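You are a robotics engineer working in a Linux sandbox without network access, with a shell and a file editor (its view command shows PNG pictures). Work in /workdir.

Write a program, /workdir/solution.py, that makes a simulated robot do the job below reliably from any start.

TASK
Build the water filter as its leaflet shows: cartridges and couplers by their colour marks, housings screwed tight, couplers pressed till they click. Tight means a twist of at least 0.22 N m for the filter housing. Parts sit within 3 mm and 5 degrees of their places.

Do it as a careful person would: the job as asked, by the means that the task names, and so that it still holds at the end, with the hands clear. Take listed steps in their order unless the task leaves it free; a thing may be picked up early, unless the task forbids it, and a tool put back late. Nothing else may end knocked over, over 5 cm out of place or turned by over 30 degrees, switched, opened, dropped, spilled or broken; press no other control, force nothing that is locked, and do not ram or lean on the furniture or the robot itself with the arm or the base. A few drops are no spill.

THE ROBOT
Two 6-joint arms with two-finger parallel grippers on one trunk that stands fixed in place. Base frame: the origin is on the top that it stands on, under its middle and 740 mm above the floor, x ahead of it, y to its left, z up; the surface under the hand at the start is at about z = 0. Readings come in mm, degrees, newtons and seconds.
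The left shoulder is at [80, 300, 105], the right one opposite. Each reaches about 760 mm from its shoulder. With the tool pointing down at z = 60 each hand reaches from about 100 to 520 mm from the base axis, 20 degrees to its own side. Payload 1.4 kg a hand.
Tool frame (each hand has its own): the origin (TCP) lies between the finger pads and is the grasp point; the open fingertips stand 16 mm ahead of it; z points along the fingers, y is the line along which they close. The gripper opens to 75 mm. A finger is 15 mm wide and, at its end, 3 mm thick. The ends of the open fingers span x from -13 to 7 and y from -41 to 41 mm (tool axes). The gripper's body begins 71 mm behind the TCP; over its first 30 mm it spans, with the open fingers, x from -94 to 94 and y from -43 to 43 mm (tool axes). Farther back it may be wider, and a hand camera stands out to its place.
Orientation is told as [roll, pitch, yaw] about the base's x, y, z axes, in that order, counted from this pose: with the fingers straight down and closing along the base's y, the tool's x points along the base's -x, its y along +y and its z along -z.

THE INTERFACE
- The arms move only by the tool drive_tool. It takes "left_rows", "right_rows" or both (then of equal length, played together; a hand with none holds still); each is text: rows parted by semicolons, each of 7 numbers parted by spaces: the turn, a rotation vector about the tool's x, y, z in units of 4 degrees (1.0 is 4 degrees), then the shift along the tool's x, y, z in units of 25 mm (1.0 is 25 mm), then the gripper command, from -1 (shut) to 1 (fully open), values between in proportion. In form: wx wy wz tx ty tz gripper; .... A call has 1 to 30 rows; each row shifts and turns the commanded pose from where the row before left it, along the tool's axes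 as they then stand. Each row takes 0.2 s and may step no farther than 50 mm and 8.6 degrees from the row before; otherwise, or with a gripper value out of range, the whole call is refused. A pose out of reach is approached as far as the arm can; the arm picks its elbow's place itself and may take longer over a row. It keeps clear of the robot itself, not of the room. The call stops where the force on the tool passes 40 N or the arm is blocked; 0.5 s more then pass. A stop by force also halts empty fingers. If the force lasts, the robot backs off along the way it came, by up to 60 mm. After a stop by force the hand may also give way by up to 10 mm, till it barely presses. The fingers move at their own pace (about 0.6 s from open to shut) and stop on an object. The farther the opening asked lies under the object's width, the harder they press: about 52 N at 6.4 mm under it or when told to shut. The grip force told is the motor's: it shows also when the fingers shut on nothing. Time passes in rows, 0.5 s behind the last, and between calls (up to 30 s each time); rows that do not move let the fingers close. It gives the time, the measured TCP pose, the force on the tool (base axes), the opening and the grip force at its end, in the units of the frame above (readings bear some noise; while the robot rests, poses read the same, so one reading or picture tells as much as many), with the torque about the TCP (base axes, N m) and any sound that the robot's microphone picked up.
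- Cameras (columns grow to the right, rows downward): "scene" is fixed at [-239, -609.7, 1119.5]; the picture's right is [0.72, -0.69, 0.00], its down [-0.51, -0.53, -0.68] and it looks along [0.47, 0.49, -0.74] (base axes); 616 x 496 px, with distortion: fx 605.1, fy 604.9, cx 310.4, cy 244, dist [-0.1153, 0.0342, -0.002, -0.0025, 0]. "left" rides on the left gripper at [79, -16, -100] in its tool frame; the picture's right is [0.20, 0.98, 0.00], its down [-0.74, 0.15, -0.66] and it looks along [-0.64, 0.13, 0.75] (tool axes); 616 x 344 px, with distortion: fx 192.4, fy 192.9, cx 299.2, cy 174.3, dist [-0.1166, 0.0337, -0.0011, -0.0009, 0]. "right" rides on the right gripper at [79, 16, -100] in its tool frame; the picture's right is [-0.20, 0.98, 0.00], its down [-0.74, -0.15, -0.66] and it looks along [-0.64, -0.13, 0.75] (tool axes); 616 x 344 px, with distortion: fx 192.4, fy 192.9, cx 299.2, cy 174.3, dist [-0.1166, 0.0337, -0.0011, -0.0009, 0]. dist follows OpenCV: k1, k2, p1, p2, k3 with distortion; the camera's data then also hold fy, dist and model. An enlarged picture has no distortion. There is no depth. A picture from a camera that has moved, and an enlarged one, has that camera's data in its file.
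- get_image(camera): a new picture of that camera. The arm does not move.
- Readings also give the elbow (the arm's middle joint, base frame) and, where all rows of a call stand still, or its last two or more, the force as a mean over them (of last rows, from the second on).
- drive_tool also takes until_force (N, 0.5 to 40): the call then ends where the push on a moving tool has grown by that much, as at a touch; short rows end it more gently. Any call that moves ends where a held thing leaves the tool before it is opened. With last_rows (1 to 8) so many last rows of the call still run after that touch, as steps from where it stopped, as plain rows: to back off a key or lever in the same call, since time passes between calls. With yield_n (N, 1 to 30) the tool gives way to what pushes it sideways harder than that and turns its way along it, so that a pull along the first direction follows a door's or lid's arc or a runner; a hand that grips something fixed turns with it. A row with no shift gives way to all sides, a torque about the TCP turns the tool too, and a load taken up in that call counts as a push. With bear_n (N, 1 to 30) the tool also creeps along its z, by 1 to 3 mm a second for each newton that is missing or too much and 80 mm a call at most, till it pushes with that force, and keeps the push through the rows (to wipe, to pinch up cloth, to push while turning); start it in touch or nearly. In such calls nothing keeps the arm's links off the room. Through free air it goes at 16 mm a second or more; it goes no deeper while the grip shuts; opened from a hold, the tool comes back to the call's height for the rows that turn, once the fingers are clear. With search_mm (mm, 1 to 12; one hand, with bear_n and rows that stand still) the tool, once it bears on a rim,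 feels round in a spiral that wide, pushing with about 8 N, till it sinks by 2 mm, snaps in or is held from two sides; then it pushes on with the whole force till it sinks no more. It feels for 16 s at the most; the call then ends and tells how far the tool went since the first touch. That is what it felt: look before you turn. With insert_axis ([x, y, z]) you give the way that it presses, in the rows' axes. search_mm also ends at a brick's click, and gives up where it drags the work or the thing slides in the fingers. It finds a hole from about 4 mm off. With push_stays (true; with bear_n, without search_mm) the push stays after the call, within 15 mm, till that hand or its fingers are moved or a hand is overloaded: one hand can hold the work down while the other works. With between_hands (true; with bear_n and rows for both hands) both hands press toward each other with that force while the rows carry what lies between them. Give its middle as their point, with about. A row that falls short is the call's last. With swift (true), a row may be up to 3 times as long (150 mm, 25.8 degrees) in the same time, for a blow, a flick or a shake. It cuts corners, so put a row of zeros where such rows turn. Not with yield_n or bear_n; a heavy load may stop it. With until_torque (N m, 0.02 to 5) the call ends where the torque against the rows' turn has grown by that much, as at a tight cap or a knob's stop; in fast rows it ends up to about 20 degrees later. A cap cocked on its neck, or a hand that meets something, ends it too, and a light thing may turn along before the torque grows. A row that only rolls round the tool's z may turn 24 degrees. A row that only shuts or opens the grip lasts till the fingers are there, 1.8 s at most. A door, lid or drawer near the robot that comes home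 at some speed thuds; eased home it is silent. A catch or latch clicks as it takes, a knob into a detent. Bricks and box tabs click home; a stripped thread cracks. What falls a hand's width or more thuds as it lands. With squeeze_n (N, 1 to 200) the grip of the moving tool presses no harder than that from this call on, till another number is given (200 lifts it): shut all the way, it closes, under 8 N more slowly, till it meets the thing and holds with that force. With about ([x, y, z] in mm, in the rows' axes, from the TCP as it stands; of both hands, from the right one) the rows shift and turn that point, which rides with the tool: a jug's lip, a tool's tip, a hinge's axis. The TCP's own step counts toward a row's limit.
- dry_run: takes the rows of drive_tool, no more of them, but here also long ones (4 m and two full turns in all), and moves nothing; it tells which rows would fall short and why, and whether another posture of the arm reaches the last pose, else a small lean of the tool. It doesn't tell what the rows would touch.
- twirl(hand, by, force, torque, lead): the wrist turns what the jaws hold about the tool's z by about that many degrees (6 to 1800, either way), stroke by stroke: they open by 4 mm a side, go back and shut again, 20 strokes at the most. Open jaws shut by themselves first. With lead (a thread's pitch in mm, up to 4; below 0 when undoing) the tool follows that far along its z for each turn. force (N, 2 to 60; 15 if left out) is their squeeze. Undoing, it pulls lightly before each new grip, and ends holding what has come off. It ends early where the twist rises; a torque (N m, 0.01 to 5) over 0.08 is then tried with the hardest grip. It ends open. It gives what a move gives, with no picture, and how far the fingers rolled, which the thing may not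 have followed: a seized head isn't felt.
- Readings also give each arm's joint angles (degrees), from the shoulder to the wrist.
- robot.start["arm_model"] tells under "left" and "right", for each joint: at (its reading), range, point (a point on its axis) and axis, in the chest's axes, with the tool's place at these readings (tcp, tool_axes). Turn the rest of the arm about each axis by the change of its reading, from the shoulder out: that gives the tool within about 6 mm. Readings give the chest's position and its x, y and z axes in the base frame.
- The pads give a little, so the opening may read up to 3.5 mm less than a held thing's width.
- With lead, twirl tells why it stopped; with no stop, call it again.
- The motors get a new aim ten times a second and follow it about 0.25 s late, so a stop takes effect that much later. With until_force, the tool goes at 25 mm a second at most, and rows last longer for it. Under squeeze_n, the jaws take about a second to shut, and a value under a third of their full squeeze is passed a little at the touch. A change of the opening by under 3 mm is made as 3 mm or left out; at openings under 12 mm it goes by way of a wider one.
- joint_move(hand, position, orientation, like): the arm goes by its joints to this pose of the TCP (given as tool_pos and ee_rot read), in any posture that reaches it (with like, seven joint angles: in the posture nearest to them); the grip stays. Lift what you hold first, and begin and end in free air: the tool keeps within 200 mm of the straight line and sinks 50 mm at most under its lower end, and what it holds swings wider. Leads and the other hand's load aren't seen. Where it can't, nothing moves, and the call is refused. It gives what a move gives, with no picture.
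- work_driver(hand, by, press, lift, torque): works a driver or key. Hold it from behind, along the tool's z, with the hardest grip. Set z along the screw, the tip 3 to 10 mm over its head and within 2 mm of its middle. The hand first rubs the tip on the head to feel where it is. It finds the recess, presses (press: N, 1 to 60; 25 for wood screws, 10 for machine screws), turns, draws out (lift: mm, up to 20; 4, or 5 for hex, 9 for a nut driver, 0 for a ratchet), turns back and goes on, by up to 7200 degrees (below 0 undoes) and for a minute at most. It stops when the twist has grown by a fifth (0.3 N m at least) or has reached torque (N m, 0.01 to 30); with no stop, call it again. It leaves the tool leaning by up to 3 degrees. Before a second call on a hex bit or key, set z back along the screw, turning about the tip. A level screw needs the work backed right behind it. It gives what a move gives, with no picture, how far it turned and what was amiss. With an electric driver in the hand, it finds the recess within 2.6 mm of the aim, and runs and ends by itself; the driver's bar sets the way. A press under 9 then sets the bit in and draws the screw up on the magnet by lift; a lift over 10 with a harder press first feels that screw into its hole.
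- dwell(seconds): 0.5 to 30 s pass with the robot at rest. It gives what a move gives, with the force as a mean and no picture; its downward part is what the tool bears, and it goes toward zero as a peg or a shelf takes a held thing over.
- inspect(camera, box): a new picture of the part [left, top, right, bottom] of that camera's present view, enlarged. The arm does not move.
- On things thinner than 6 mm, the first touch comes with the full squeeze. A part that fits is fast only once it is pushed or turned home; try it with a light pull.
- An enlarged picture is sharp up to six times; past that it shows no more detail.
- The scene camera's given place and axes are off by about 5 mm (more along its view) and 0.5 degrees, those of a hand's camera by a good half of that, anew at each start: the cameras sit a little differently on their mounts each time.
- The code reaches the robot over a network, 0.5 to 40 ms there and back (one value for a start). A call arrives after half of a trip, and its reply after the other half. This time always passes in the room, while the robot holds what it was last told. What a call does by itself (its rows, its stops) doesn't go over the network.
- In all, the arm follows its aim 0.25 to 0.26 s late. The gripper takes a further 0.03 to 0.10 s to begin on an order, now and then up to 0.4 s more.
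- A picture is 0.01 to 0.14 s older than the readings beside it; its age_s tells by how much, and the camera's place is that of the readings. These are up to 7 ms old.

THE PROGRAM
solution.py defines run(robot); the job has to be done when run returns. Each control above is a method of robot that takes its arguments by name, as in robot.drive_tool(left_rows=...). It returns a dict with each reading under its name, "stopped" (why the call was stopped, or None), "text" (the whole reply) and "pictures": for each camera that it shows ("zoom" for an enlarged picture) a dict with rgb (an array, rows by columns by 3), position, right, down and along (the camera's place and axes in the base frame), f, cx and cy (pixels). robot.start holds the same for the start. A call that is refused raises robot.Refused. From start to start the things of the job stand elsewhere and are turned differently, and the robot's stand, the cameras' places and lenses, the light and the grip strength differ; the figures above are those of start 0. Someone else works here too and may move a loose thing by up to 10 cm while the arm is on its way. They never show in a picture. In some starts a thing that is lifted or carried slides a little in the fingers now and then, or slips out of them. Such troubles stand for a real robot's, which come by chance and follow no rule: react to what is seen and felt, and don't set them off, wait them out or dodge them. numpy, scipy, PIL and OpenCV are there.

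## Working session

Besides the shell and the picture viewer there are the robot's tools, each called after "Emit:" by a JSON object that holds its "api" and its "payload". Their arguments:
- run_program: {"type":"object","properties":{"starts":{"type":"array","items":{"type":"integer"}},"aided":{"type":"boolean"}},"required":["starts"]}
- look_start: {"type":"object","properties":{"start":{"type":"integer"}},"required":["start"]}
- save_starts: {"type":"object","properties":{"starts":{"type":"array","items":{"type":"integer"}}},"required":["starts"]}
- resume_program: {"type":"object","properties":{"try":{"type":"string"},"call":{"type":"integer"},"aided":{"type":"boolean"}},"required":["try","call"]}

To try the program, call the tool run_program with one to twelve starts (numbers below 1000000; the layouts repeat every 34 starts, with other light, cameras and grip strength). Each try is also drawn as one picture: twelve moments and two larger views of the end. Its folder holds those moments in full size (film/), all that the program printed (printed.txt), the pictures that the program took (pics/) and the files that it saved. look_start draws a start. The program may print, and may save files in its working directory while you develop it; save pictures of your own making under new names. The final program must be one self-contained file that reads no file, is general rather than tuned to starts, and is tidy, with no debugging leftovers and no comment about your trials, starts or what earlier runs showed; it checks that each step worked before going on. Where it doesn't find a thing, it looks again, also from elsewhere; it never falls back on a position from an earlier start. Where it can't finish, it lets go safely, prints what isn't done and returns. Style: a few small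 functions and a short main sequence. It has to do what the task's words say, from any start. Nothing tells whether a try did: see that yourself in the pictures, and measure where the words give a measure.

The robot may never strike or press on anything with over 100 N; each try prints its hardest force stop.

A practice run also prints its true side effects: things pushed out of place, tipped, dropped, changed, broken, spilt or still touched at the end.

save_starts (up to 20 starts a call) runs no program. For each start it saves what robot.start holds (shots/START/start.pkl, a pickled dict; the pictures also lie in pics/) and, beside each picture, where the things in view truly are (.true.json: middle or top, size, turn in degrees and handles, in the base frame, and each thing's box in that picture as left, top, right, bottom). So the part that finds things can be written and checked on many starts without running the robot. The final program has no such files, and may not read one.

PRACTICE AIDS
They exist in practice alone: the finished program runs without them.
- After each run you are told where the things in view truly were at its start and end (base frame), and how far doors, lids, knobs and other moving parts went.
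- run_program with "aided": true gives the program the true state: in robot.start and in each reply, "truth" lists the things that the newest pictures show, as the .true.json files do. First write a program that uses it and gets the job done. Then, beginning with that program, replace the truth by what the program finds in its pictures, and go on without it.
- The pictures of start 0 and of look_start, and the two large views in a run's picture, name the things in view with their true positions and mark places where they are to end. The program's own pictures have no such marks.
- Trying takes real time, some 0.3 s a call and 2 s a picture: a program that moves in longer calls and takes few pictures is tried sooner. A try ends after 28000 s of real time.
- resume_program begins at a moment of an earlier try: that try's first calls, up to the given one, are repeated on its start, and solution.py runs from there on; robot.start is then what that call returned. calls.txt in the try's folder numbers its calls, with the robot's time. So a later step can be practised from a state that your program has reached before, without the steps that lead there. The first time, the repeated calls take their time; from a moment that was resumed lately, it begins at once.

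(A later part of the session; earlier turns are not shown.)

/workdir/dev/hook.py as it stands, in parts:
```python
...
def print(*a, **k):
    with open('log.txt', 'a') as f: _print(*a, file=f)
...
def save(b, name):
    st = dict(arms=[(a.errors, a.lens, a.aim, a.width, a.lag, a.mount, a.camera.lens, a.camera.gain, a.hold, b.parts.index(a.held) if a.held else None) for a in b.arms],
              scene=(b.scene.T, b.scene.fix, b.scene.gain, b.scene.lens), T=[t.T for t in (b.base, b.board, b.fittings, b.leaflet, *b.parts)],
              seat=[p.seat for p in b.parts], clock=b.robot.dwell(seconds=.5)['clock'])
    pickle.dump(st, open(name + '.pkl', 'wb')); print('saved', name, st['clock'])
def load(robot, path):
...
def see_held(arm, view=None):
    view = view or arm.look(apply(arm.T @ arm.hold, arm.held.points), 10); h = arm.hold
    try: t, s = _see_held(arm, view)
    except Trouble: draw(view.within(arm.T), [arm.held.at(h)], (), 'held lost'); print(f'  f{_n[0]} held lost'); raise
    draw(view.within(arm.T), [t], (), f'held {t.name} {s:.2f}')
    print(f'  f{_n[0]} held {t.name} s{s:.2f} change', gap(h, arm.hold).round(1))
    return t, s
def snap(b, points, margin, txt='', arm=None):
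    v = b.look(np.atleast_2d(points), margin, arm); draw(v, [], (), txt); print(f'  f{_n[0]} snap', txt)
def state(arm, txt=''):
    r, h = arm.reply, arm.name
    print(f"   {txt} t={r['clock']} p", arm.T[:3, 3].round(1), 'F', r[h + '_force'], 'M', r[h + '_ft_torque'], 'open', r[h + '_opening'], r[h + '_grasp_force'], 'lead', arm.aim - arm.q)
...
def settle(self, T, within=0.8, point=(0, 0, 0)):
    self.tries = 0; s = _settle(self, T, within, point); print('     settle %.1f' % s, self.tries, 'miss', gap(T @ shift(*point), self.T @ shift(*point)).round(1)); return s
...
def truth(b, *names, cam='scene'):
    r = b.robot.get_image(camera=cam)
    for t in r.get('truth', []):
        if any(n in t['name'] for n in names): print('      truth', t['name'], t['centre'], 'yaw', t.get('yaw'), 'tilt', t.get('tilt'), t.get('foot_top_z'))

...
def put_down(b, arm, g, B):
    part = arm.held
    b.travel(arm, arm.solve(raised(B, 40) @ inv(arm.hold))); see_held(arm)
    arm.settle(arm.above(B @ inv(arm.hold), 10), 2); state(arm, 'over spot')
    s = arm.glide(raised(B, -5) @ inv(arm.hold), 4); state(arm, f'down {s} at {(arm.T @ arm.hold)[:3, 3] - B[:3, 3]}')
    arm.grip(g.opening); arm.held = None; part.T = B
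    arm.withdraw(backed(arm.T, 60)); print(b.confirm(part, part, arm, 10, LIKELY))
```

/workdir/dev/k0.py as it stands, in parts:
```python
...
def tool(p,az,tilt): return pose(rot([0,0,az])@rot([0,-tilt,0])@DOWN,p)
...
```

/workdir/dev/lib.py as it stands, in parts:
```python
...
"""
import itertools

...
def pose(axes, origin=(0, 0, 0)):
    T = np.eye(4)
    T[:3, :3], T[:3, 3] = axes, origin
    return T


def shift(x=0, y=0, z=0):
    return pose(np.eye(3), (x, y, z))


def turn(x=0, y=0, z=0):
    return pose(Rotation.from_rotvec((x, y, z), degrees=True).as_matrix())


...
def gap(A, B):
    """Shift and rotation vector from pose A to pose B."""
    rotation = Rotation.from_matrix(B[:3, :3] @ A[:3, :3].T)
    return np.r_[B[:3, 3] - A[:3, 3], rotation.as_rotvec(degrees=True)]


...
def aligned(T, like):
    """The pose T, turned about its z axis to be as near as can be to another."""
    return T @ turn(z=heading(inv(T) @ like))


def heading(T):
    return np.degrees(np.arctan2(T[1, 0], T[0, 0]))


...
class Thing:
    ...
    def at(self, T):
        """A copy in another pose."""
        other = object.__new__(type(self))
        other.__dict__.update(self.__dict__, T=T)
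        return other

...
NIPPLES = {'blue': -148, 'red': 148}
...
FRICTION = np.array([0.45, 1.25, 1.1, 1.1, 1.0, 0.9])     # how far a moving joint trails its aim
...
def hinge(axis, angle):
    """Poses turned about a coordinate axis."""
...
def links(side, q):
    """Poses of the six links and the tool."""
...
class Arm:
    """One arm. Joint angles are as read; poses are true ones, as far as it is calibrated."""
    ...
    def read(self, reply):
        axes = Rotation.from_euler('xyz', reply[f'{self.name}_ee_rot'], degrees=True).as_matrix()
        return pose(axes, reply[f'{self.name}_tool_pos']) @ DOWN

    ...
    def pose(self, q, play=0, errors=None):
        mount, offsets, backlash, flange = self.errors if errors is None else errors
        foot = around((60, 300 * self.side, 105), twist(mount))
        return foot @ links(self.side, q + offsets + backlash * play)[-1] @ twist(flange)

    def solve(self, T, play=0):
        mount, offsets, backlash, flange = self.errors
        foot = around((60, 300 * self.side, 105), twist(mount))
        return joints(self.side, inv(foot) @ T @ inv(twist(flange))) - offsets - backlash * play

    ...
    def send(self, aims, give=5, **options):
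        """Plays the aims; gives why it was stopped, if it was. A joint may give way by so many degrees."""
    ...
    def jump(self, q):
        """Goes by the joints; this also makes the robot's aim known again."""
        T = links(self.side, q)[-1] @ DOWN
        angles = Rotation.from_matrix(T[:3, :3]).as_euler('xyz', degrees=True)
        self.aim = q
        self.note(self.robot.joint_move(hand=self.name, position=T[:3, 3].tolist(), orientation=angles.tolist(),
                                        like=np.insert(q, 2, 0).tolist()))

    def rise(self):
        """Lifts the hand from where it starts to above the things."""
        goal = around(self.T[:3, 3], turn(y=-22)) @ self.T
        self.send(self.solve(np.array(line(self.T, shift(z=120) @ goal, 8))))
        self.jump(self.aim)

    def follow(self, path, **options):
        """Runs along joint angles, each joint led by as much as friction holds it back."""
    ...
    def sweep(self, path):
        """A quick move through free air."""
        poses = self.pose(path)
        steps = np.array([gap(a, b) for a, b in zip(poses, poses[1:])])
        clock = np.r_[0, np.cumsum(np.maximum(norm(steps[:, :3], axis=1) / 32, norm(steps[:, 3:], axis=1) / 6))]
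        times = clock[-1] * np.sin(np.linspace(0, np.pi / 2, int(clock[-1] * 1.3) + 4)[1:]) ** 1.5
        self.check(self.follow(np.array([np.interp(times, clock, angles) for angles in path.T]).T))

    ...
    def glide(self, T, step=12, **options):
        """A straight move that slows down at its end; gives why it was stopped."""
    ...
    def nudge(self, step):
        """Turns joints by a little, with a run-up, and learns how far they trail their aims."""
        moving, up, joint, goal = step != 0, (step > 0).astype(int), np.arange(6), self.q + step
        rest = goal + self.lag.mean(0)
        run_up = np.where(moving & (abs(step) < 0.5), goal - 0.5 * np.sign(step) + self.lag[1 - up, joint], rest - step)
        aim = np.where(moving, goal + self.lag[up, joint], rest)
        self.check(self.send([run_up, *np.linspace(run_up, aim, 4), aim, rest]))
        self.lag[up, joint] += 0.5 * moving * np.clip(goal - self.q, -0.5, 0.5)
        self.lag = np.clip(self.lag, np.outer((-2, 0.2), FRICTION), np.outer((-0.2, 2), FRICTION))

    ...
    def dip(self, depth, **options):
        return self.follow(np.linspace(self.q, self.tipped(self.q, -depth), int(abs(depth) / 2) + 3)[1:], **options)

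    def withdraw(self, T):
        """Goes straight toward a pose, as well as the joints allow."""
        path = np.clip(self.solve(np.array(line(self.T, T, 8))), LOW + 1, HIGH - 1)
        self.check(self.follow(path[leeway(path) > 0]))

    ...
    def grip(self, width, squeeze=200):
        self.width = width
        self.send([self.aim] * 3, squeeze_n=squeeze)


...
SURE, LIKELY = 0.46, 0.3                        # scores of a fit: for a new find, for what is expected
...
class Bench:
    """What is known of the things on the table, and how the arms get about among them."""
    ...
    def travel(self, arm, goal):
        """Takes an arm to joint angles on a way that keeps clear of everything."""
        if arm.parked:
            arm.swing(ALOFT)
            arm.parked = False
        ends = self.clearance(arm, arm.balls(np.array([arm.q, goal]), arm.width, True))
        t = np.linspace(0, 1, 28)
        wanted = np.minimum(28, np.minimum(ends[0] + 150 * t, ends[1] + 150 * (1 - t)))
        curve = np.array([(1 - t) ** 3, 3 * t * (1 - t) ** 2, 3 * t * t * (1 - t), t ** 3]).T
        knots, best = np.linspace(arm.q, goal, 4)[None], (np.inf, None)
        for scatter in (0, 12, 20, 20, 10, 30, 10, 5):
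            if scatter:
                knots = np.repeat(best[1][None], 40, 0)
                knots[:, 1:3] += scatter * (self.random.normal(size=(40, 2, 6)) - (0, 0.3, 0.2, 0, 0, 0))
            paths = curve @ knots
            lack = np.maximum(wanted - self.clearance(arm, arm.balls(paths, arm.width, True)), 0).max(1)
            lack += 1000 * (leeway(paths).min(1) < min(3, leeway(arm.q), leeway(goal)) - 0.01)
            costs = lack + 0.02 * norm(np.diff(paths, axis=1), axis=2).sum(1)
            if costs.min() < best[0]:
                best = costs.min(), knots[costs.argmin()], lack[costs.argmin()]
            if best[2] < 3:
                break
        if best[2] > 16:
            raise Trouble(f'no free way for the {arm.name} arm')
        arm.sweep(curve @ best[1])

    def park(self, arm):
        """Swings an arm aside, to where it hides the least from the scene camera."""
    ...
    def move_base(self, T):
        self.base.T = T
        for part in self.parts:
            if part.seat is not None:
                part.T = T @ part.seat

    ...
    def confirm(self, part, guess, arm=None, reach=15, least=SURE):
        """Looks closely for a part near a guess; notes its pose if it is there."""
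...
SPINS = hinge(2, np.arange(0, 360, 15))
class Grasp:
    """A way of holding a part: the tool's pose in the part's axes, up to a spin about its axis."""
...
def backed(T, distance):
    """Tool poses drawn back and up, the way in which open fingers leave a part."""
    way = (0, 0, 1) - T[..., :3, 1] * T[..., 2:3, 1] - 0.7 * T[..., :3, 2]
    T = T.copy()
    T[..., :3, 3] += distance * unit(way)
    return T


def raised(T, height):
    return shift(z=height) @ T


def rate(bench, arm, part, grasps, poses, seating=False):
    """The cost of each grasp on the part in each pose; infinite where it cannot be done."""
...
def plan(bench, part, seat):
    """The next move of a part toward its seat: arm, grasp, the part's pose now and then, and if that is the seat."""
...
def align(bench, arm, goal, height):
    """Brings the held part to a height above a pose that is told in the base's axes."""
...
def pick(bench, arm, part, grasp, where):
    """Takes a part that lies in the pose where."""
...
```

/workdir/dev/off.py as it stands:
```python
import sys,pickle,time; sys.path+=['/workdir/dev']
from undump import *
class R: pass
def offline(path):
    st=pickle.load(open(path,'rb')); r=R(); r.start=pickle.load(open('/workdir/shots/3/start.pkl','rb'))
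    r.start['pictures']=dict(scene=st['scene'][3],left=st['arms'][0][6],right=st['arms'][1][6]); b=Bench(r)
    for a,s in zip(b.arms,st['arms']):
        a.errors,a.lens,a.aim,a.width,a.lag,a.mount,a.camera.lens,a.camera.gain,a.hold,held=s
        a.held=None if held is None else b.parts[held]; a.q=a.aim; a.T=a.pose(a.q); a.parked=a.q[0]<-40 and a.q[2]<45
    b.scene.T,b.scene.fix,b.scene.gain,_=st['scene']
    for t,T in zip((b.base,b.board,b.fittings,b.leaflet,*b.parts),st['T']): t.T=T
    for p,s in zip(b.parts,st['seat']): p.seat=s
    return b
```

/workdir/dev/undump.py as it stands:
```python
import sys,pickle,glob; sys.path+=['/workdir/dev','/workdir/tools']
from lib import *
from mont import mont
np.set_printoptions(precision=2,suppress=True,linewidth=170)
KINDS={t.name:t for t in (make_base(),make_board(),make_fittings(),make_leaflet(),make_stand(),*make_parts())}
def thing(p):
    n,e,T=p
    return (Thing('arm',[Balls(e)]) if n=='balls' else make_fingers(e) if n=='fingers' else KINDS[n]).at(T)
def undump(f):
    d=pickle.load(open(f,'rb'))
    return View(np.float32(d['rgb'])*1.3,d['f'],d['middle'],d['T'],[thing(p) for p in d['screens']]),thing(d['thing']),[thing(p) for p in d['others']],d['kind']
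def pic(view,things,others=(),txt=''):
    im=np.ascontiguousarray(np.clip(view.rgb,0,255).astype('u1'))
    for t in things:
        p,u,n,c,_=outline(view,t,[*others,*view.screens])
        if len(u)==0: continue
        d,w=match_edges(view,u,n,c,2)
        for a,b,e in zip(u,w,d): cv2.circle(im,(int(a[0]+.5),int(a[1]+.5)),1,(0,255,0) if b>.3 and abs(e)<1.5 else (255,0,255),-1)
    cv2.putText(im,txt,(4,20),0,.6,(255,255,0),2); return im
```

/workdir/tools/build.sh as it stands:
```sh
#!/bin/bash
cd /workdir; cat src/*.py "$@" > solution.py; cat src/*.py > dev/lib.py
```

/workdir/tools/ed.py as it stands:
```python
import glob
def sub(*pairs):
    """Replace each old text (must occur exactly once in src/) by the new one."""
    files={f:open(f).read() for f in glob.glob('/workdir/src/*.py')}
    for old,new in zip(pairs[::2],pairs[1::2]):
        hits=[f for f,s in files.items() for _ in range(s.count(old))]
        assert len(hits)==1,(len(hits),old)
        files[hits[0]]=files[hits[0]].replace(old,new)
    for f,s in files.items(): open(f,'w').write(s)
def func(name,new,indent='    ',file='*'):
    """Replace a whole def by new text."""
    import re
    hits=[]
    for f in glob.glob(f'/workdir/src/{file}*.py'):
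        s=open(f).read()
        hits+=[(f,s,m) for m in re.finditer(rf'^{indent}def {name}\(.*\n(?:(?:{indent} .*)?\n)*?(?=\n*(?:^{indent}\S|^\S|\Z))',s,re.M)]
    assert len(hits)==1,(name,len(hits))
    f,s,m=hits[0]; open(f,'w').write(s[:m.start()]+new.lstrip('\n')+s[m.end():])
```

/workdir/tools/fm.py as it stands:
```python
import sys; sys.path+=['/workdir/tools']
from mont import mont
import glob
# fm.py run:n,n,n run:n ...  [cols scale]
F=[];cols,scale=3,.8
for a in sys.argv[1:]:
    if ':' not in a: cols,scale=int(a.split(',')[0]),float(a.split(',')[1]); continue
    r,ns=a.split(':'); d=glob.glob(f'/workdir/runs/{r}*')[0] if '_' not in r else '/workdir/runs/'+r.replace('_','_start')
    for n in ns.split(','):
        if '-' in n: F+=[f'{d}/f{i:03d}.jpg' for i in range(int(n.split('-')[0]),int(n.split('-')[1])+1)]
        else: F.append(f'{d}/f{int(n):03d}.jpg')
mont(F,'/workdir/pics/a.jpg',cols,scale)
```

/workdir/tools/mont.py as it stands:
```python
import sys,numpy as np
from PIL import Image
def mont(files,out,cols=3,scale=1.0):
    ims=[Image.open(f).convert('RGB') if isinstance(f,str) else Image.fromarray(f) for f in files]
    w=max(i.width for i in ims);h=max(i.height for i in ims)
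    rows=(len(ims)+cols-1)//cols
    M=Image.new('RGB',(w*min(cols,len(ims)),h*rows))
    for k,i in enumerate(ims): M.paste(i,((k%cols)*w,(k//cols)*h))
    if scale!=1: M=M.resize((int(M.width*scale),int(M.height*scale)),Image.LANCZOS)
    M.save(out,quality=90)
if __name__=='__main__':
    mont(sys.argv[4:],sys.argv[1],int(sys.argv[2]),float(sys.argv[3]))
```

```bash
cd /workdir; cat > dev/k5.py <<'E'
import sys; sys.path+=['/workdir/dev']
from off import *
b=offline('/workdir/runs/036_start3/knob.pkl'); arm=b.arms[1]
P=[p.T for p in b.parts[6:9] if p.seat is not None][0]
g, a0 = Grasp(121, 0, 37, 6, 0, 35), 170
up = raised(P, 44)
F = arm.solve(up @ hinge(2, a0 - np.arange(3, 91, 3)) @ g.T); R = arm.solve(up @ hinge(2, a0 - 90 + np.arange(6, 91, 6)) @ g.T)
arm.aim=R[-1]
rows,path=arm.rows(np.vstack([F[:10],R[10:]]))
print('\n'.join(rows))
T=np.eye(4)
for r in rows:
    v=np.array(r.split(),float); T=T@shift(*v[3:6]*25)@turn(*v[:3]*4)
print(gap(np.eye(4),T))
print(links(-1,np.array(path))[-1][:,:3,3])
E
python dev/k5.py
```

```text
0.4259 -0.0022 0.6230 -0.0018 0.0097 -0.0030 0.4933
0.4254 -0.0022 0.6229 -0.0018 0.0097 -0.0030 0.4933
0.4250 -0.0022 0.6228 -0.0017 0.0097 -0.0030 0.4933
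0.4246 -0.0022 0.6226 -0.0017 0.0097 -0.0029 0.4933
0.4242 -0.0021 0.6225 -0.0016 0.0096 -0.0029 0.4933
0.4238 -0.0019 0.6223 -0.0016 0.0096 -0.0028 0.4933
0.4235 -0.0018 0.6221 -0.0015 0.0096 -0.0027 0.4933
0.4232 -0.0016 0.6220 -0.0014 0.0096 -0.0026 0.4933
0.4229 -0.0014 0.6218 -0.0013 0.0096 -0.0025 0.4933
0.4226 -0.0011 0.6216 -0.0012 0.0095 -0.0024 0.4933
-0.8455 0.0025 -1.2434 0.0013 -0.0190 0.0058 0.4933
-0.8467 0.0034 -1.2441 0.0016 -0.0191 0.0062 0.4933
-0.8480 0.0040 -1.2448 0.0019 -0.0191 0.0066 0.4933
-0.8496 0.0044 -1.2454 0.0022 -0.0192 0.0068 0.4933
-0.8513 0.0044 -1.2459 0.0023 -0.0193 0.0068 0.4933
[-0.  0.  0. -0. -0.  0.]
[[403.26 -76.03 221.38]
 [403.03 -75.98 221.46]
 [402.79 -75.92 221.55]
 [402.56 -75.84 221.63]
 [402.34 -75.75 221.71]
 [402.12 -75.66 221.79]
 [401.9  -75.55 221.86]
 [401.69 -75.43 221.93]
 [401.49 -75.3  222.  ]
 [401.3  -75.16 222.07]
 [401.69 -75.43 221.93]
 [402.12 -75.66 221.79]
 [402.56 -75.84 221.63]
 [403.03 -75.98 221.46]
 [403.5  -76.07 221.29]]
```

```bash
cd /workdir; cat > dev/t8.py <<'E'
def run(robot):
    b = Bench(robot); arm = b.arms[0]; arm.rise()
    def rowof(S): s = gap(np.eye(4), S); return ' '.join(f'{v:.5f}' for v in (*s[3:] / 4, *s[:3] / 25, 1))
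    def go(rows, n=1):
        for _ in range(n): r = robot.drive_tool(left_rows=';'.join(rows))
        return r
    def where():
        A = [shift(0, 0, -20), turn(3, 3, 3), shift(10, 10, 0)]
        return arm.read(go([rowof(a) for a in A] + [rowof(np.eye(4))] * 2 + [rowof(inv(a)) for a in A[::-1]]))
    q0 = arm.aim.copy()
    def test(name, rows, n):
        arm.jump(q0); T0 = where(); go(rows, n); print(name, gap(np.eye(4), inv(T0) @ where()))
    for t in (0.004, 0.008, 0.012, 0.016):
        test(f'turn 3 + ty {t}: {t * 25 * 60}', [f'0.4 0 0.6 0 {t} 0 1', f'-0.4 0 -0.6 0 {t} 0 1'] * 15, 2)
    for t in (0.008, 0.016):
        test(f'turn 0.3 + ty {t}: {t * 25 * 60}', [f'0.04 0 0.06 0 {t} 0 1', f'-0.04 0 -0.06 0 {t} 0 1'] * 15, 2)
        test(f'ty {t}: {t * 25 * 60}', [f'0 0 0 0 {t} 0 1'] * 30, 2)
        test(f'shift + wz {t}: {t * 4 * 90}', [f'0 0 {t} 0 0 .3 1', f'0 0 {t} 0 0 -.3 1'] * 15, 3)
E
tools/build.sh dev/hook.py dev/t8.py
```

```text
(no output)
```

Emit:
{"api": "run_program", "payload": {"starts": [3]}}

```text
start 3: the program ran to its end; ended at 197 s after 54 calls; force stops 0; side effects: none; picture: runs/040_start3/film.png
truly, at the start (base frame, mm): filter base middle [404.0, 10.0, 38.0], turned -90.0 degrees; seal ring middle [274.0, 95.0, 23.0], turned -90.0 degrees; sediment cartridge middle [359.0, 323.0, 57.0], turned -74.0 degrees; seal ring middle [274.0, 10.0, 23.0], turned -90.0 degrees; carbon cartridge middle [469.0, 375.0, 57.0], turned 55.0 degrees; seal ring middle [274.0, -75.0, 23.0], turned -90.0 degrees; resin cartridge middle [177.0, 208.0, 48.0], turned -174.0 degrees; filter housing middle [462.0, -257.0, 38.0], turned 85.0 degrees; filter housing middle [372.0, -357.0, 38.0], turned 68.0 degrees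; filter housing middle [292.0, -197.0, 38.0], turned -14.0 degrees; inlet coupler middle [194.0, -185.0, 14.0], turned -113.0 degrees; outlet coupler middle [192.0, 143.0, 14.0], turned 170.0 degrees; water filter board middle [379.0, 10.0, 12.0], turned -90.0 degrees; water filter leaflet middle [651.0, -26.0, 133.0], turned -90.0 degrees
truly, at the end (base frame, mm): filter base middle [404.0, 10.0, 38.0], turned -90.0 degrees; seal ring middle [274.0, 95.0, 23.0], turned -90.0 degrees; sediment cartridge middle [359.0, 323.0, 57.0], turned -74.0 degrees; seal ring middle [274.0, 10.0, 23.0], turned -90.0 degrees; carbon cartridge middle [469.0, 375.0, 57.0], turned 55.0 degrees; seal ring middle [274.0, -75.0, 23.0], turned -90.0 degrees; resin cartridge middle [177.0, 208.0, 48.0], turned -174.0 degrees; filter housing middle [462.0, -257.0, 38.0], turned 85.0 degrees; filter housing middle [372.0, -357.0, 38.0], turned 68.0 degrees; filter housing middle [292.0, -197.0, 38.0], turned -14.0 degrees; inlet coupler middle [194.0, -185.0, 14.0], turned -113.0 degrees; outlet coupler middle [192.0, 143.0, 14.0], turned 170.0 degrees; water filter board middle [379.0, 10.0, 12.0], turned -90.0 degrees; water filter leaflet middle [651.0, -26.0, 133.0], turned -90.0 degrees
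```

```bash
cd /workdir; cat runs/040_start3/log.txt
```

```text
turn 3 + ty 0.004: 6.0 [-1.79  4.47 -1.14 -0.23 -0.   -0.09]
turn 3 + ty 0.008: 12.0 [-1.51 12.58 -0.85 -0.03 -0.3  -0.09]
turn 3 + ty 0.012: 18.0 [ 1.7  16.03  1.47  0.17  0.4  -0.1 ]
turn 3 + ty 0.016: 24.0 [-3.39 24.78  0.1   0.26 -0.11 -0.37]
turn 0.3 + ty 0.008: 12.0 [ 0.56 10.32  1.02  0.13 -0.3  -0.18]
ty 0.008: 12.0 [-0.98 13.35 -2.37  0.07 -0.1   0.19]
shift + wz 0.008: 2.88 [ 0.77 -2.39  0.27  0.04  0.    2.82]
turn 0.3 + ty 0.016: 24.0 [-0.27 23.67 -2.23  0.2  -0.3   0.01]
ty 0.016: 24.0 [-2.15 24.86 -1.32  0.13 -0.3   0.1 ]
shift + wz 0.016: 5.76 [ 0.68 -0.39  0.4   0.07  0.1   5.17]
```

```bash
cd /workdir
python - <<'E'
import sys; sys.path+=['tools']
from ed import *
sub('''    def rise(self):''','''    def resync(self):
        """The robot's aim drifts a little over many rows; this sets it anew."""
        with contextlib.suppress(self.robot.Refused):
            self.jump(self.aim)

    def rise(self):''',
'''        self.jump(self.aim)

    def follow''','''        self.resync()

    def follow''',
'import itertools','import contextlib\nimport itertools',
'''        arm.sweep(curve @ best[1])
''','''        arm.sweep(curve @ best[1])
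        arm.resync()
''',
'''np.outer((-2, 0.2), FRICTION), np.outer((-0.2, 2), FRICTION))''','''np.outer((-3, -0.3), FRICTION), np.outer((0.3, 3), FRICTION))''')
E
cat >> dev/hook.py <<'E'
def put_coupler(b, part):
    x = NIPPLES[part.colour]
    arm, g, A, B, last = plan(b, part, b.base.T @ shift(x, 0, 4)); print('PLAN', part.name, part.centre, arm.name, g.tilt, g.T[2, 3], heading(A), heading(B), last)
    pick(b, arm, part, g, A); state(arm, 'lifted'); see_held(arm)
    if not last: return put_down(b, arm, g, B)
    B = inv(b.base.T) @ B
    b.travel(arm, arm.solve(raised(b.base.T @ B, 40) @ inv(arm.hold)))
    base = align(b, arm, raised(B, 19), 6)
    arm.dip(11); state(arm, f'dipped at {(inv(base @ B) @ arm.T @ arm.hold)[:3, 3]}')
    for h in (8, 3, -2, -7, -12):
        s = arm.glide(base @ raised(B, h) @ inv(arm.hold), 4, give=30); state(arm, f'h{h} {s} at {(inv(base @ B) @ arm.T @ arm.hold)[:3, 3]}')
        truth(b, 'coupler', cam=arm.name)
    see_held(arm)
    arm.grip(g.opening); arm.held = None
    arm.withdraw(backed(arm.T, 60)); b.confirm(part, part.at(base @ shift(x, 0, 8)), arm, 10, LIKELY); print(gap(base @ shift(x), aligned(part.T, base)))
    part.seat = shift(x, 0, 8); b.move_base(b.base.T); return True
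E
cat > dev/t5.py <<'E'
def run(robot):
    b = load(robot, '/workdir/runs/035_start3/h1.pkl')
    try:
        for part in b.parts[:8:-1]:
            for k in range(3):
                if put_coupler(b, part): break
            truth(b, 'coupler', 'base'); save(b, part.colour)
    except Exception: print(traceback.format_exc())
E
tools/build.sh dev/hook.py dev/t5.py
```

```text
(no output)
```

Emit:
{"api": "resume_program", "payload": {"try": "035_start3", "call": 494, "aided": true}}

```text
start 3: the program ran to its end; ended at 1063 s after 120 calls; force stops 0; side effects: none; picture: runs/041_start3/film.png
truly, at the start (base frame, mm): filter base middle [404.0, 10.0, 38.0], turned -90.0 degrees; seal ring middle [274.0, 95.0, 23.0], turned -90.0 degrees; sediment cartridge middle [359.0, 323.0, 57.0], turned -74.0 degrees; seal ring middle [274.0, 10.0, 23.0], turned -90.0 degrees; carbon cartridge middle [469.0, 375.0, 57.0], turned 55.0 degrees; seal ring middle [274.0, -75.0, 23.0], turned -90.0 degrees; resin cartridge middle [177.0, 208.0, 48.0], turned -174.0 degrees; filter housing middle [462.0, -257.0, 38.0], turned 85.0 degrees; filter housing middle [372.0, -357.0, 38.0], turned 68.0 degrees; filter housing middle [292.0, -197.0, 38.0], turned -14.0 degrees; inlet coupler middle [194.0, -185.0, 14.0], turned -113.0 degrees; outlet coupler middle [192.0, 143.0, 14.0], turned 170.0 degrees; water filter board middle [379.0, 10.0, 12.0], turned -90.0 degrees; water filter leaflet middle [651.0, -26.0, 133.0], turned -90.0 degrees
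truly, at the end (base frame, mm): filter base middle [404.0, 10.0, 38.0], turned -90.0 degrees; seal ring middle [405.0, 95.0, 43.0], turned 74.0 degrees; sediment cartridge middle [405.0, 95.0, 89.0], turned -102.0 degrees; seal ring middle [405.0, 10.0, 43.0], turned 108.0 degrees; carbon cartridge middle [405.0, 10.0, 89.0], turned 9.0 degrees; seal ring middle [405.0, -75.0, 43.0], turned 103.0 degrees; resin cartridge middle [405.0, -75.0, 89.0], turned 126.0 degrees; filter housing middle [450.0, -207.0, 38.0], turned 104.0 degrees; filter housing middle [398.0, -313.0, 38.0], turned 60.0 degrees; filter housing middle [404.0, -75.0, 115.0], turned -101.0 degrees; inlet coupler middle [404.0, 158.0, 73.0], turned -158.0 degrees; outlet coupler middle [404.0, -138.0, 73.0], turned 159.0 degrees; water filter board middle [379.0, 10.0, 12.0], turned -90.0 degrees; water filter leaflet middle [651.0, -26.0, 133.0], turned -90.0 degrees
```

```bash
cd /workdir; cat runs/041_start3/log.txt | cut -c1-220; n=$(ls runs/041_start3/f*.jpg | wc -l); python tools/fm.py 041_3:1-$n 5,0.5
```

```text
PLAN red coupler [181.78 144.9   13.54] left 70 47.48050881247078 6.698758221102471 0.2209159875531651 True
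  f1 red coupler n1 s0.61 at [179.4 147.9  23.4] moved [-2.4  3.   9.9] lean 85.6
     settle 10.4 1 miss [-0.7  0.5  2.7  0.3 -0.1  0.5]
  f2 red coupler n1 s0.66 at [179.5 146.8  22.9] moved [ 0.1 -1.1 -0.5] lean 88.1
     settle 8.6 6 miss [ 0.7 -1.   2.1 -0.5 -0.2 -0.4]
   lifted t=928.5 p [202.4 145.1  75. ] F [-0.3, 1.0, -4.2] M [0.04, -0.13, 0.03] open 10.7 34.7 lead [-0.23 -1.24 -1.26  1.43 -1.16 -0.63]
  f3 held red coupler s0.60 change [-0.2 -0.7  0.1 -0.1 -0.3  0.3]
  f4 held red coupler s0.48 change [-0.  -0.2  0.   0.1 -0.2 -0.2]
  f5 base s0.35 change [-2.6 -1.3  0.9 -0.1  0.1  0.8]
     settle 3.0 5 miss [-0.3 -0.6 -0.9  0.1  0.3  0.4]
  f6 held red coupler s0.48 change [ 0.  -0.2 -0.   0.  -0.  -0. ]
  f7 base s0.37 change [ 0.1 -1.1  0.9 -0.5 -0.  -0.4]
     settle 1.2 2 miss [ 0.2 -0.2  0.7  0.6  0.5  0.3]
   dipped at [-0.09  0.08 15.65] t=955.2 p [ 385.3 -139.   112.6] F [0.3, -0.5, 2.8] M [0.12, 0.06, -0.02] open 10.9 35.7 lead [ 0.03  1.73 -0.1  -0.24  0.06  0.12]
   h8 None at [0.52 0.98 8.84] t=956.7 p [ 385.3 -137.6  105.6] F [4.6, -11.9, 0.2] M [0.06, 0.01, 0.01] open 10.9 35.9 lead [ 0.73 -2.09  1.12 -1.93 -1.12 -0.3 ]
      truth inlet coupler [194.0, -185.0, 14.0] yaw -113.0 tilt 86 [-5.0, 32.0]
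      truth outlet coupler [404.0, -139.0, 80.0] yaw 160.0 tilt 0 [54.0, 107.0]
   h3 None at [0.85 0.4  2.66] t=958.3 p [ 385.2 -137.9   99.4] F [0.1, -2.0, 3.2] M [0.11, 0.15, -0.11] open 10.9 36.0 lead [ 0.37  1.36  0.9  -1.49  1.26  0.88]
      truth inlet coupler [194.0, -185.0, 14.0] yaw -113.0 tilt 86 [-5.0, 32.0]
      truth outlet coupler [404.0, -138.0, 76.0] yaw 160.0 tilt 0 [49.0, 103.0]
   h-2 None at [ 1.72  1.   -0.68] t=959.6 p [ 386.2 -137.7   96.1] F [-2.8, -1.9, 4.8] M [0.06, 0.07, 0.09] open 10.9 35.8 lead [-0.28  1.44  1.18 -1.66 -1.09  0.09]
      truth inlet coupler [194.0, -185.0, 14.0] yaw -113.0 tilt 86 [-5.0, 32.0]
      truth outlet coupler [404.0, -138.0, 73.0] yaw 160.0 tilt 0 [46.0, 99.0]
   h-7 None at [ 0.89  0.38 -0.65] t=961.2 p [ 384.7 -138.    96. ] F [-0.1, -1.2, 5.2] M [0.15, 0.19, -0.12] open 10.9 35.8 lead [ 0.47  1.81  1.2  -1.64  0.58  1.23]
      truth inlet coupler [194.0, -185.0, 14.0] yaw -113.0 tilt 86 [-5.0, 32.0]
      truth outlet coupler [404.0, -138.0, 73.0] yaw 160.0 tilt 1 [46.0, 100.0]
   h-12 None at [ 1.73  0.26 -1.34] t=963.0 p [ 385.1 -138.    95.2] F [-3.2, 2.1, 6.1] M [0.16, 0.22, -0.03] open 10.9 35.3 lead [-0.61  2.02  1.47 -1.74 -2.63  1.24]
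      truth inlet coupler [194.0, -185.0, 14.0] yaw -113.0 tilt 86 [-5.0, 32.0]
      truth outlet coupler [404.0, -138.0, 73.0] yaw 161.0 tilt 1 [46.0, 100.0]
  f8 held red coupler s0.50 change [-0.   0.1 -0.5 -0.   0.1  0. ]
  f9 red coupler n1 s0.56 at [ 396.8 -137.    77. ] moved [ 1.2  1.4 -1.8] lean 1.4
[ 1.6   1.48  6.21 -0.04 -0.35  0.  ]
      truth filter base [404.0, 10.0, 38.0] yaw -90.0 tilt 0 [11.0, 65.0]
      truth inlet coupler [194.0, -185.0, 14.0] yaw -113.0 tilt 86 [-5.0, 32.0]
      truth outlet coupler [404.0, -138.0, 73.0] yaw 159.0 tilt 0 [46.0, 99.0]
saved red 970.0
PLAN blue coupler [ 185.87 -184.58   12.06] right 60 17.133974596215563 -10.014906150677247 0.6257820151802221 True
  f10 blue coupler n1 s0.59 at [ 182.9 -185.5   23.6] moved [-3.  -0.9 11.5] lean 84.1
     settle 11.3 0 miss [ 0.6  0.3  0.7  0.6 -0.6  0.2]
  f11 blue coupler n1 s0.66 at [ 181.9 -186.2   22. ] moved [-1.  -0.7 -1.6] lean 87.2
     settle 9.0 2 miss [ 0.1  0.1 -0.1  0.8 -0.9  0.4]
   lifted t=1011.4 p [ 173.5 -181.1   71.8] F [1.0, -1.5, -4.2] M [-0.01, -0.16, 0.1] open 22.6 40.4 lead [ 0.3  -1.05 -0.71  0.99 -1.12  0.7 ]
  f12 held blue coupler s0.54 change [ 0.1 -0.  -0.8  0.4  0.5 -0.7]
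  f13 held blue coupler s0.33 change [-1.1 -0.4  0.3  0.1 -0.4 -0.2]
  f14 base s0.44 change [ 2.   0.2  1.  -0.1 -0.1 -0.6]
     settle 8.2 3 miss [-0.3  0.3  1.8  0.3 -0.2 -0.1]
  f15 held blue coupler s0.33 change [-0.3  0.2  0.6  0.1 -0.  -0.2]
  f16 base s0.40 change [ 0.5  2.3  0.1  0.6 -0.2  0.4]
     settle 1.9 2 miss [-0.2  0.6 -0.2 -0.1  0.5 -0. ]
  f17 held blue coupler s0.35 change [-0.3 -0.1  0.2 -0.1  0.2  0.1]
  f18 base s0.40 change [-0.2 -0.6  1.5  0.1 -0.2 -0.1]
     settle 0.9 4 miss [-0.3  0.1 -0.4 -0.9  0.5  1.1]
   dipped at [-0.26 -1.08 16.85] t=1048.2 p [387.  158.2  81.6] F [-1.1, -1.4, 2.6] M [-0.08, 0.04, -0.03] open 22.6 39.7 lead [-0.1   2.02 -0.28 -0.04 -0.07  0.1 ]
   h8 None at [-1.29 -0.68  7.27] t=1050.0 p [385.6 158.5  72. ] F [1.4, 0.1, 2.6] M [-0.15, 0.15, 0.1] open 22.6 40.2 lead [ 0.41  1.61  0.83 -1.55  1.74  1.11]
      truth inlet coupler [405.0, 157.0, 80.0] yaw -157.0 tilt 1 [54.0, 107.0]
      truth outlet coupler [404.0, -138.0, 73.0] yaw 159.0 tilt 0 [46.0, 99.0]
   h3 None at [ 0.11 -1.45  2.59] t=1051.3 p [386.8 157.7  67.3] F [-1.4, 0.6, 3.0] M [-0.1, 0.17, 0.12] open 22.6 40.7 lead [-0.44  1.74  0.47 -1.13  1.76  0.71]
      truth inlet coupler [405.0, 157.0, 76.0] yaw -157.0 tilt 1 [49.0, 103.0]
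      truth outlet coupler [404.0, -138.0, 73.0] yaw 159.0 tilt 0 [46.0, 99.0]
   h-2 None at [-0.81 -0.28 -0.37] t=1052.7 p [385.7 158.9  64.3] F [-1.2, -2.6, 2.7] M [-0.19, 0.16, 0.11] open 22.6 40.3 lead [ 0.24  1.75  0.54 -0.93  1.01  0.88]
      truth inlet coupler [405.0, 158.0, 73.0] yaw -158.0 tilt 1 [46.0, 100.0]
      truth outlet coupler [404.0, -138.0, 73.0] yaw 159.0 tilt 0 [46.0, 99.0]
   h-7 None at [ 0.05 -0.32 -0.83] t=1054.3 p [386.5 158.9  63.7] F [-3.4, 1.1, 5.5] M [-0.1, 0.02, -0.05] open 22.6 39.9 lead [-0.71  1.99  1.01 -1.33 -2.31 -0.37]
      truth inlet coupler [405.0, 158.0, 73.0] yaw -157.0 tilt 0 [46.0, 99.0]
      truth outlet coupler [404.0, -138.0, 73.0] yaw 159.0 tilt 0 [46.0, 99.0]
   h-12 None at [ 0.11 -0.35 -1.23] t=1056.0 p [386.5 158.9  63.3] F [-2.6, 4.4, 9.2] M [-0.22, 0.16, 0.06] open 22.6 40.3 lead [-0.73  2.35  1.34 -1.76 -2.36  1.82]
      truth inlet coupler [404.0, 158.0, 73.0] yaw -157.0 tilt 0 [46.0, 99.0]
      truth outlet coupler [404.0, -138.0, 73.0] yaw 159.0 tilt 0 [46.0, 99.0]
  f19 held blue coupler s0.32 change [-0.3 -0.   0.1 -0.  -0.1  0.1]
  f20 blue coupler n1 s0.46 at [394.8 159.6  75.8] moved [-0.8  0.6 -3.3] lean 1.2
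  f21 blue coupler n25 s0.02 at [490.9 168.2  21.6] moved [ 96.2   8.6 -13.9] lean 89.2
[-0.43  0.53  4.73 -0.02 -0.29 -0.  ]
      truth filter base [404.0, 10.0, 38.0] yaw -90.0 tilt 0 [11.0, 65.0]
      truth inlet coupler [404.0, 158.0, 73.0] yaw -158.0 tilt 0 [46.0, 99.0]
      truth outlet coupler [404.0, -138.0, 73.0] yaw 159.0 tilt 0 [46.0, 99.0]
saved blue 1063.2
```

View /workdir/pics/a.jpg

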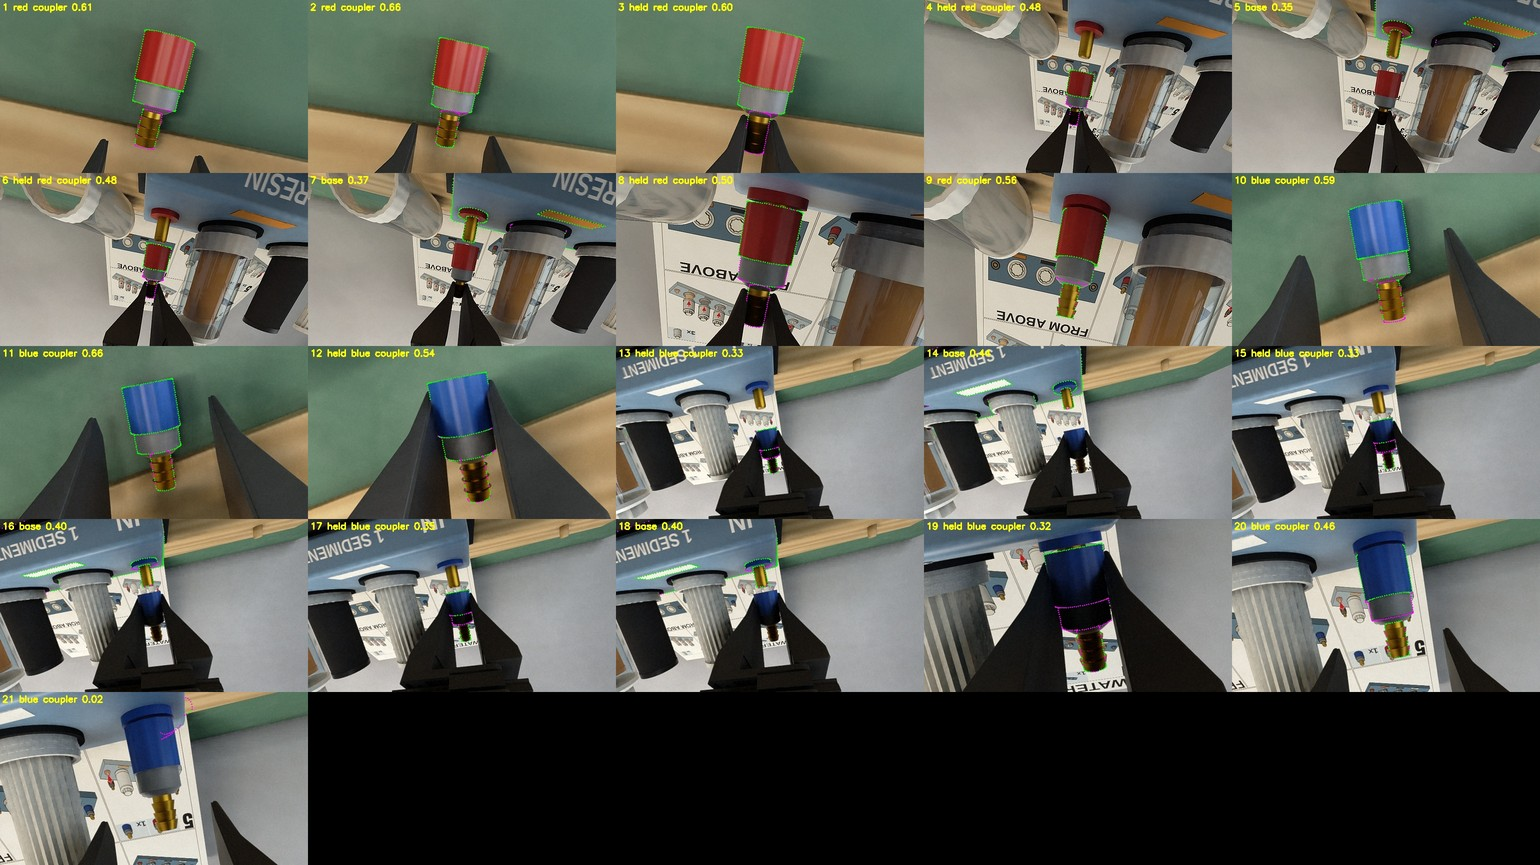

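```bash
cd /workdir
grep -n "1063.2" runs/041_start3/calls.txt
cat > dev/t9.py <<'E'
K = np.radians([80, 80, 80, 10, 10, 10])
def jac(arm, q): return np.array([gap(arm.pose(q), A) for A in arm.pose(q + np.eye(6) * 0.1)]).T * 10 * np.array([57.3e-3] * 3 + [1] * 3)[:, None]
def run(robot):
    b = load(robot, '/workdir/runs/041_start3/blue.pkl')
    try:
        for part in b.parts[9:]:
            G = [Grasp(45, 0, 11, 8, 0, t) for t in range(0, 31, 5)]; best = []
            for arm in b.arms:
                costs = rate(b, arm, part, G, part.T @ SPINS)
                for (i, j), c in np.ndenumerate(costs):
                    if np.isfinite(c):
                        q = arm.solve(part.T @ SPINS[i] @ G[j].T); best.append((c + norm(30 * jac(arm, q)[2, 3:]), c, arm, G[j], SPINS[i]))
            tot, c, arm, g, S = min(best, key=lambda t: t[0]); print('PRESS', part.name, arm.name, g.tilt, heading(S), tot, c)
            for other in b.arms:
                if other is not arm: b.park(other)
            arm.width = g.opening; part.T = part.T @ S
            b.travel(arm, arm.solve(backed(part.T @ g.T, 60)))
            for d in (20, 0):
                b.confirm(part, part, arm, 10, 0.2); arm.settle(backed(part.T @ g.T, d), 1.5)
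            arm.grip(0, 50); state(arm, 'grip'); snap(b, part.centre, 40, 'grip', arm)
            q0 = arm.q; J = jac(arm, q0); print('per N', -J[2] / K)
            for F in range(6, 40, 3):
                s = arm.send([q0 - J[2] * F / K] * 3, give=40); state(arm, f'F{F} {s}')
                W = np.r_[arm.reply[arm.name + '_force'], arm.reply[arm.name + '_ft_torque']]
                print('        K', -J.T @ W / np.radians(arm.aim - arm.q))
                if s or 'click' in arm.reply['text']: break
            print(arm.reply['text'], arm.reply.keys()); truth(b, 'coupler', 'base', cam=arm.name)
            arm.send(np.linspace(arm.aim, arm.q, 5), give=40); arm.grip(g.opening); arm.withdraw(backed(arm.T, 60))
        truth(b, 'coupler', 'base')
    except Exception: print(traceback.format_exc())
E
tools/build.sh dev/hook.py dev/t9.py
```

```text
614:614 1063.2 s dwell
```

Emit:
{"api": "resume_program", "payload": {"try": "041_start3", "call": 614, "aided": true}}

```text
start 3: the program ran to its end; ended at 1177 s after 73 calls; force stops 0; side effects: none; picture: runs/042_start3/film.png
truly, at the start (base frame, mm): filter base middle [404.0, 10.0, 38.0], turned -90.0 degrees; seal ring middle [274.0, 95.0, 23.0], turned -90.0 degrees; sediment cartridge middle [359.0, 323.0, 57.0], turned -74.0 degrees; seal ring middle [274.0, 10.0, 23.0], turned -90.0 degrees; carbon cartridge middle [469.0, 375.0, 57.0], turned 55.0 degrees; seal ring middle [274.0, -75.0, 23.0], turned -90.0 degrees; resin cartridge middle [177.0, 208.0, 48.0], turned -174.0 degrees; filter housing middle [462.0, -257.0, 38.0], turned 85.0 degrees; filter housing middle [372.0, -357.0, 38.0], turned 68.0 degrees; filter housing middle [292.0, -197.0, 38.0], turned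 -14.0 degrees; inlet coupler middle [194.0, -185.0, 14.0], turned -113.0 degrees; outlet coupler middle [192.0, 143.0, 14.0], turned 170.0 degrees; water filter board middle [379.0, 10.0, 12.0], turned -90.0 degrees; water filter leaflet middle [651.0, -26.0, 133.0], turned -90.0 degrees
truly, at the end (base frame, mm): filter base middle [404.0, 10.0, 38.0], turned -90.0 degrees; seal ring middle [405.0, 95.0, 43.0], turned 74.0 degrees; sediment cartridge middle [405.0, 95.0, 89.0], turned -102.0 degrees; seal ring middle [405.0, 10.0, 43.0], turned 108.0 degrees; carbon cartridge middle [405.0, 10.0, 89.0], turned 9.0 degrees; seal ring middle [405.0, -75.0, 43.0], turned 103.0 degrees; resin cartridge middle [405.0, -75.0, 89.0], turned 126.0 degrees; filter housing middle [450.0, -207.0, 38.0], turned 104.0 degrees; filter housing middle [398.0, -313.0, 38.0], turned 59.0 degrees; filter housing middle [404.0, -75.0, 115.0], turned -101.0 degrees; inlet coupler middle [404.0, 158.0, 72.0], turned -160.0 degrees; outlet coupler middle [404.0, -138.0, 72.0], turned 159.0 degrees; water filter board middle [379.0, 10.0, 12.0], turned -90.0 degrees; water filter leaflet middle [651.0, -26.0, 133.0], turned -90.0 degrees
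```

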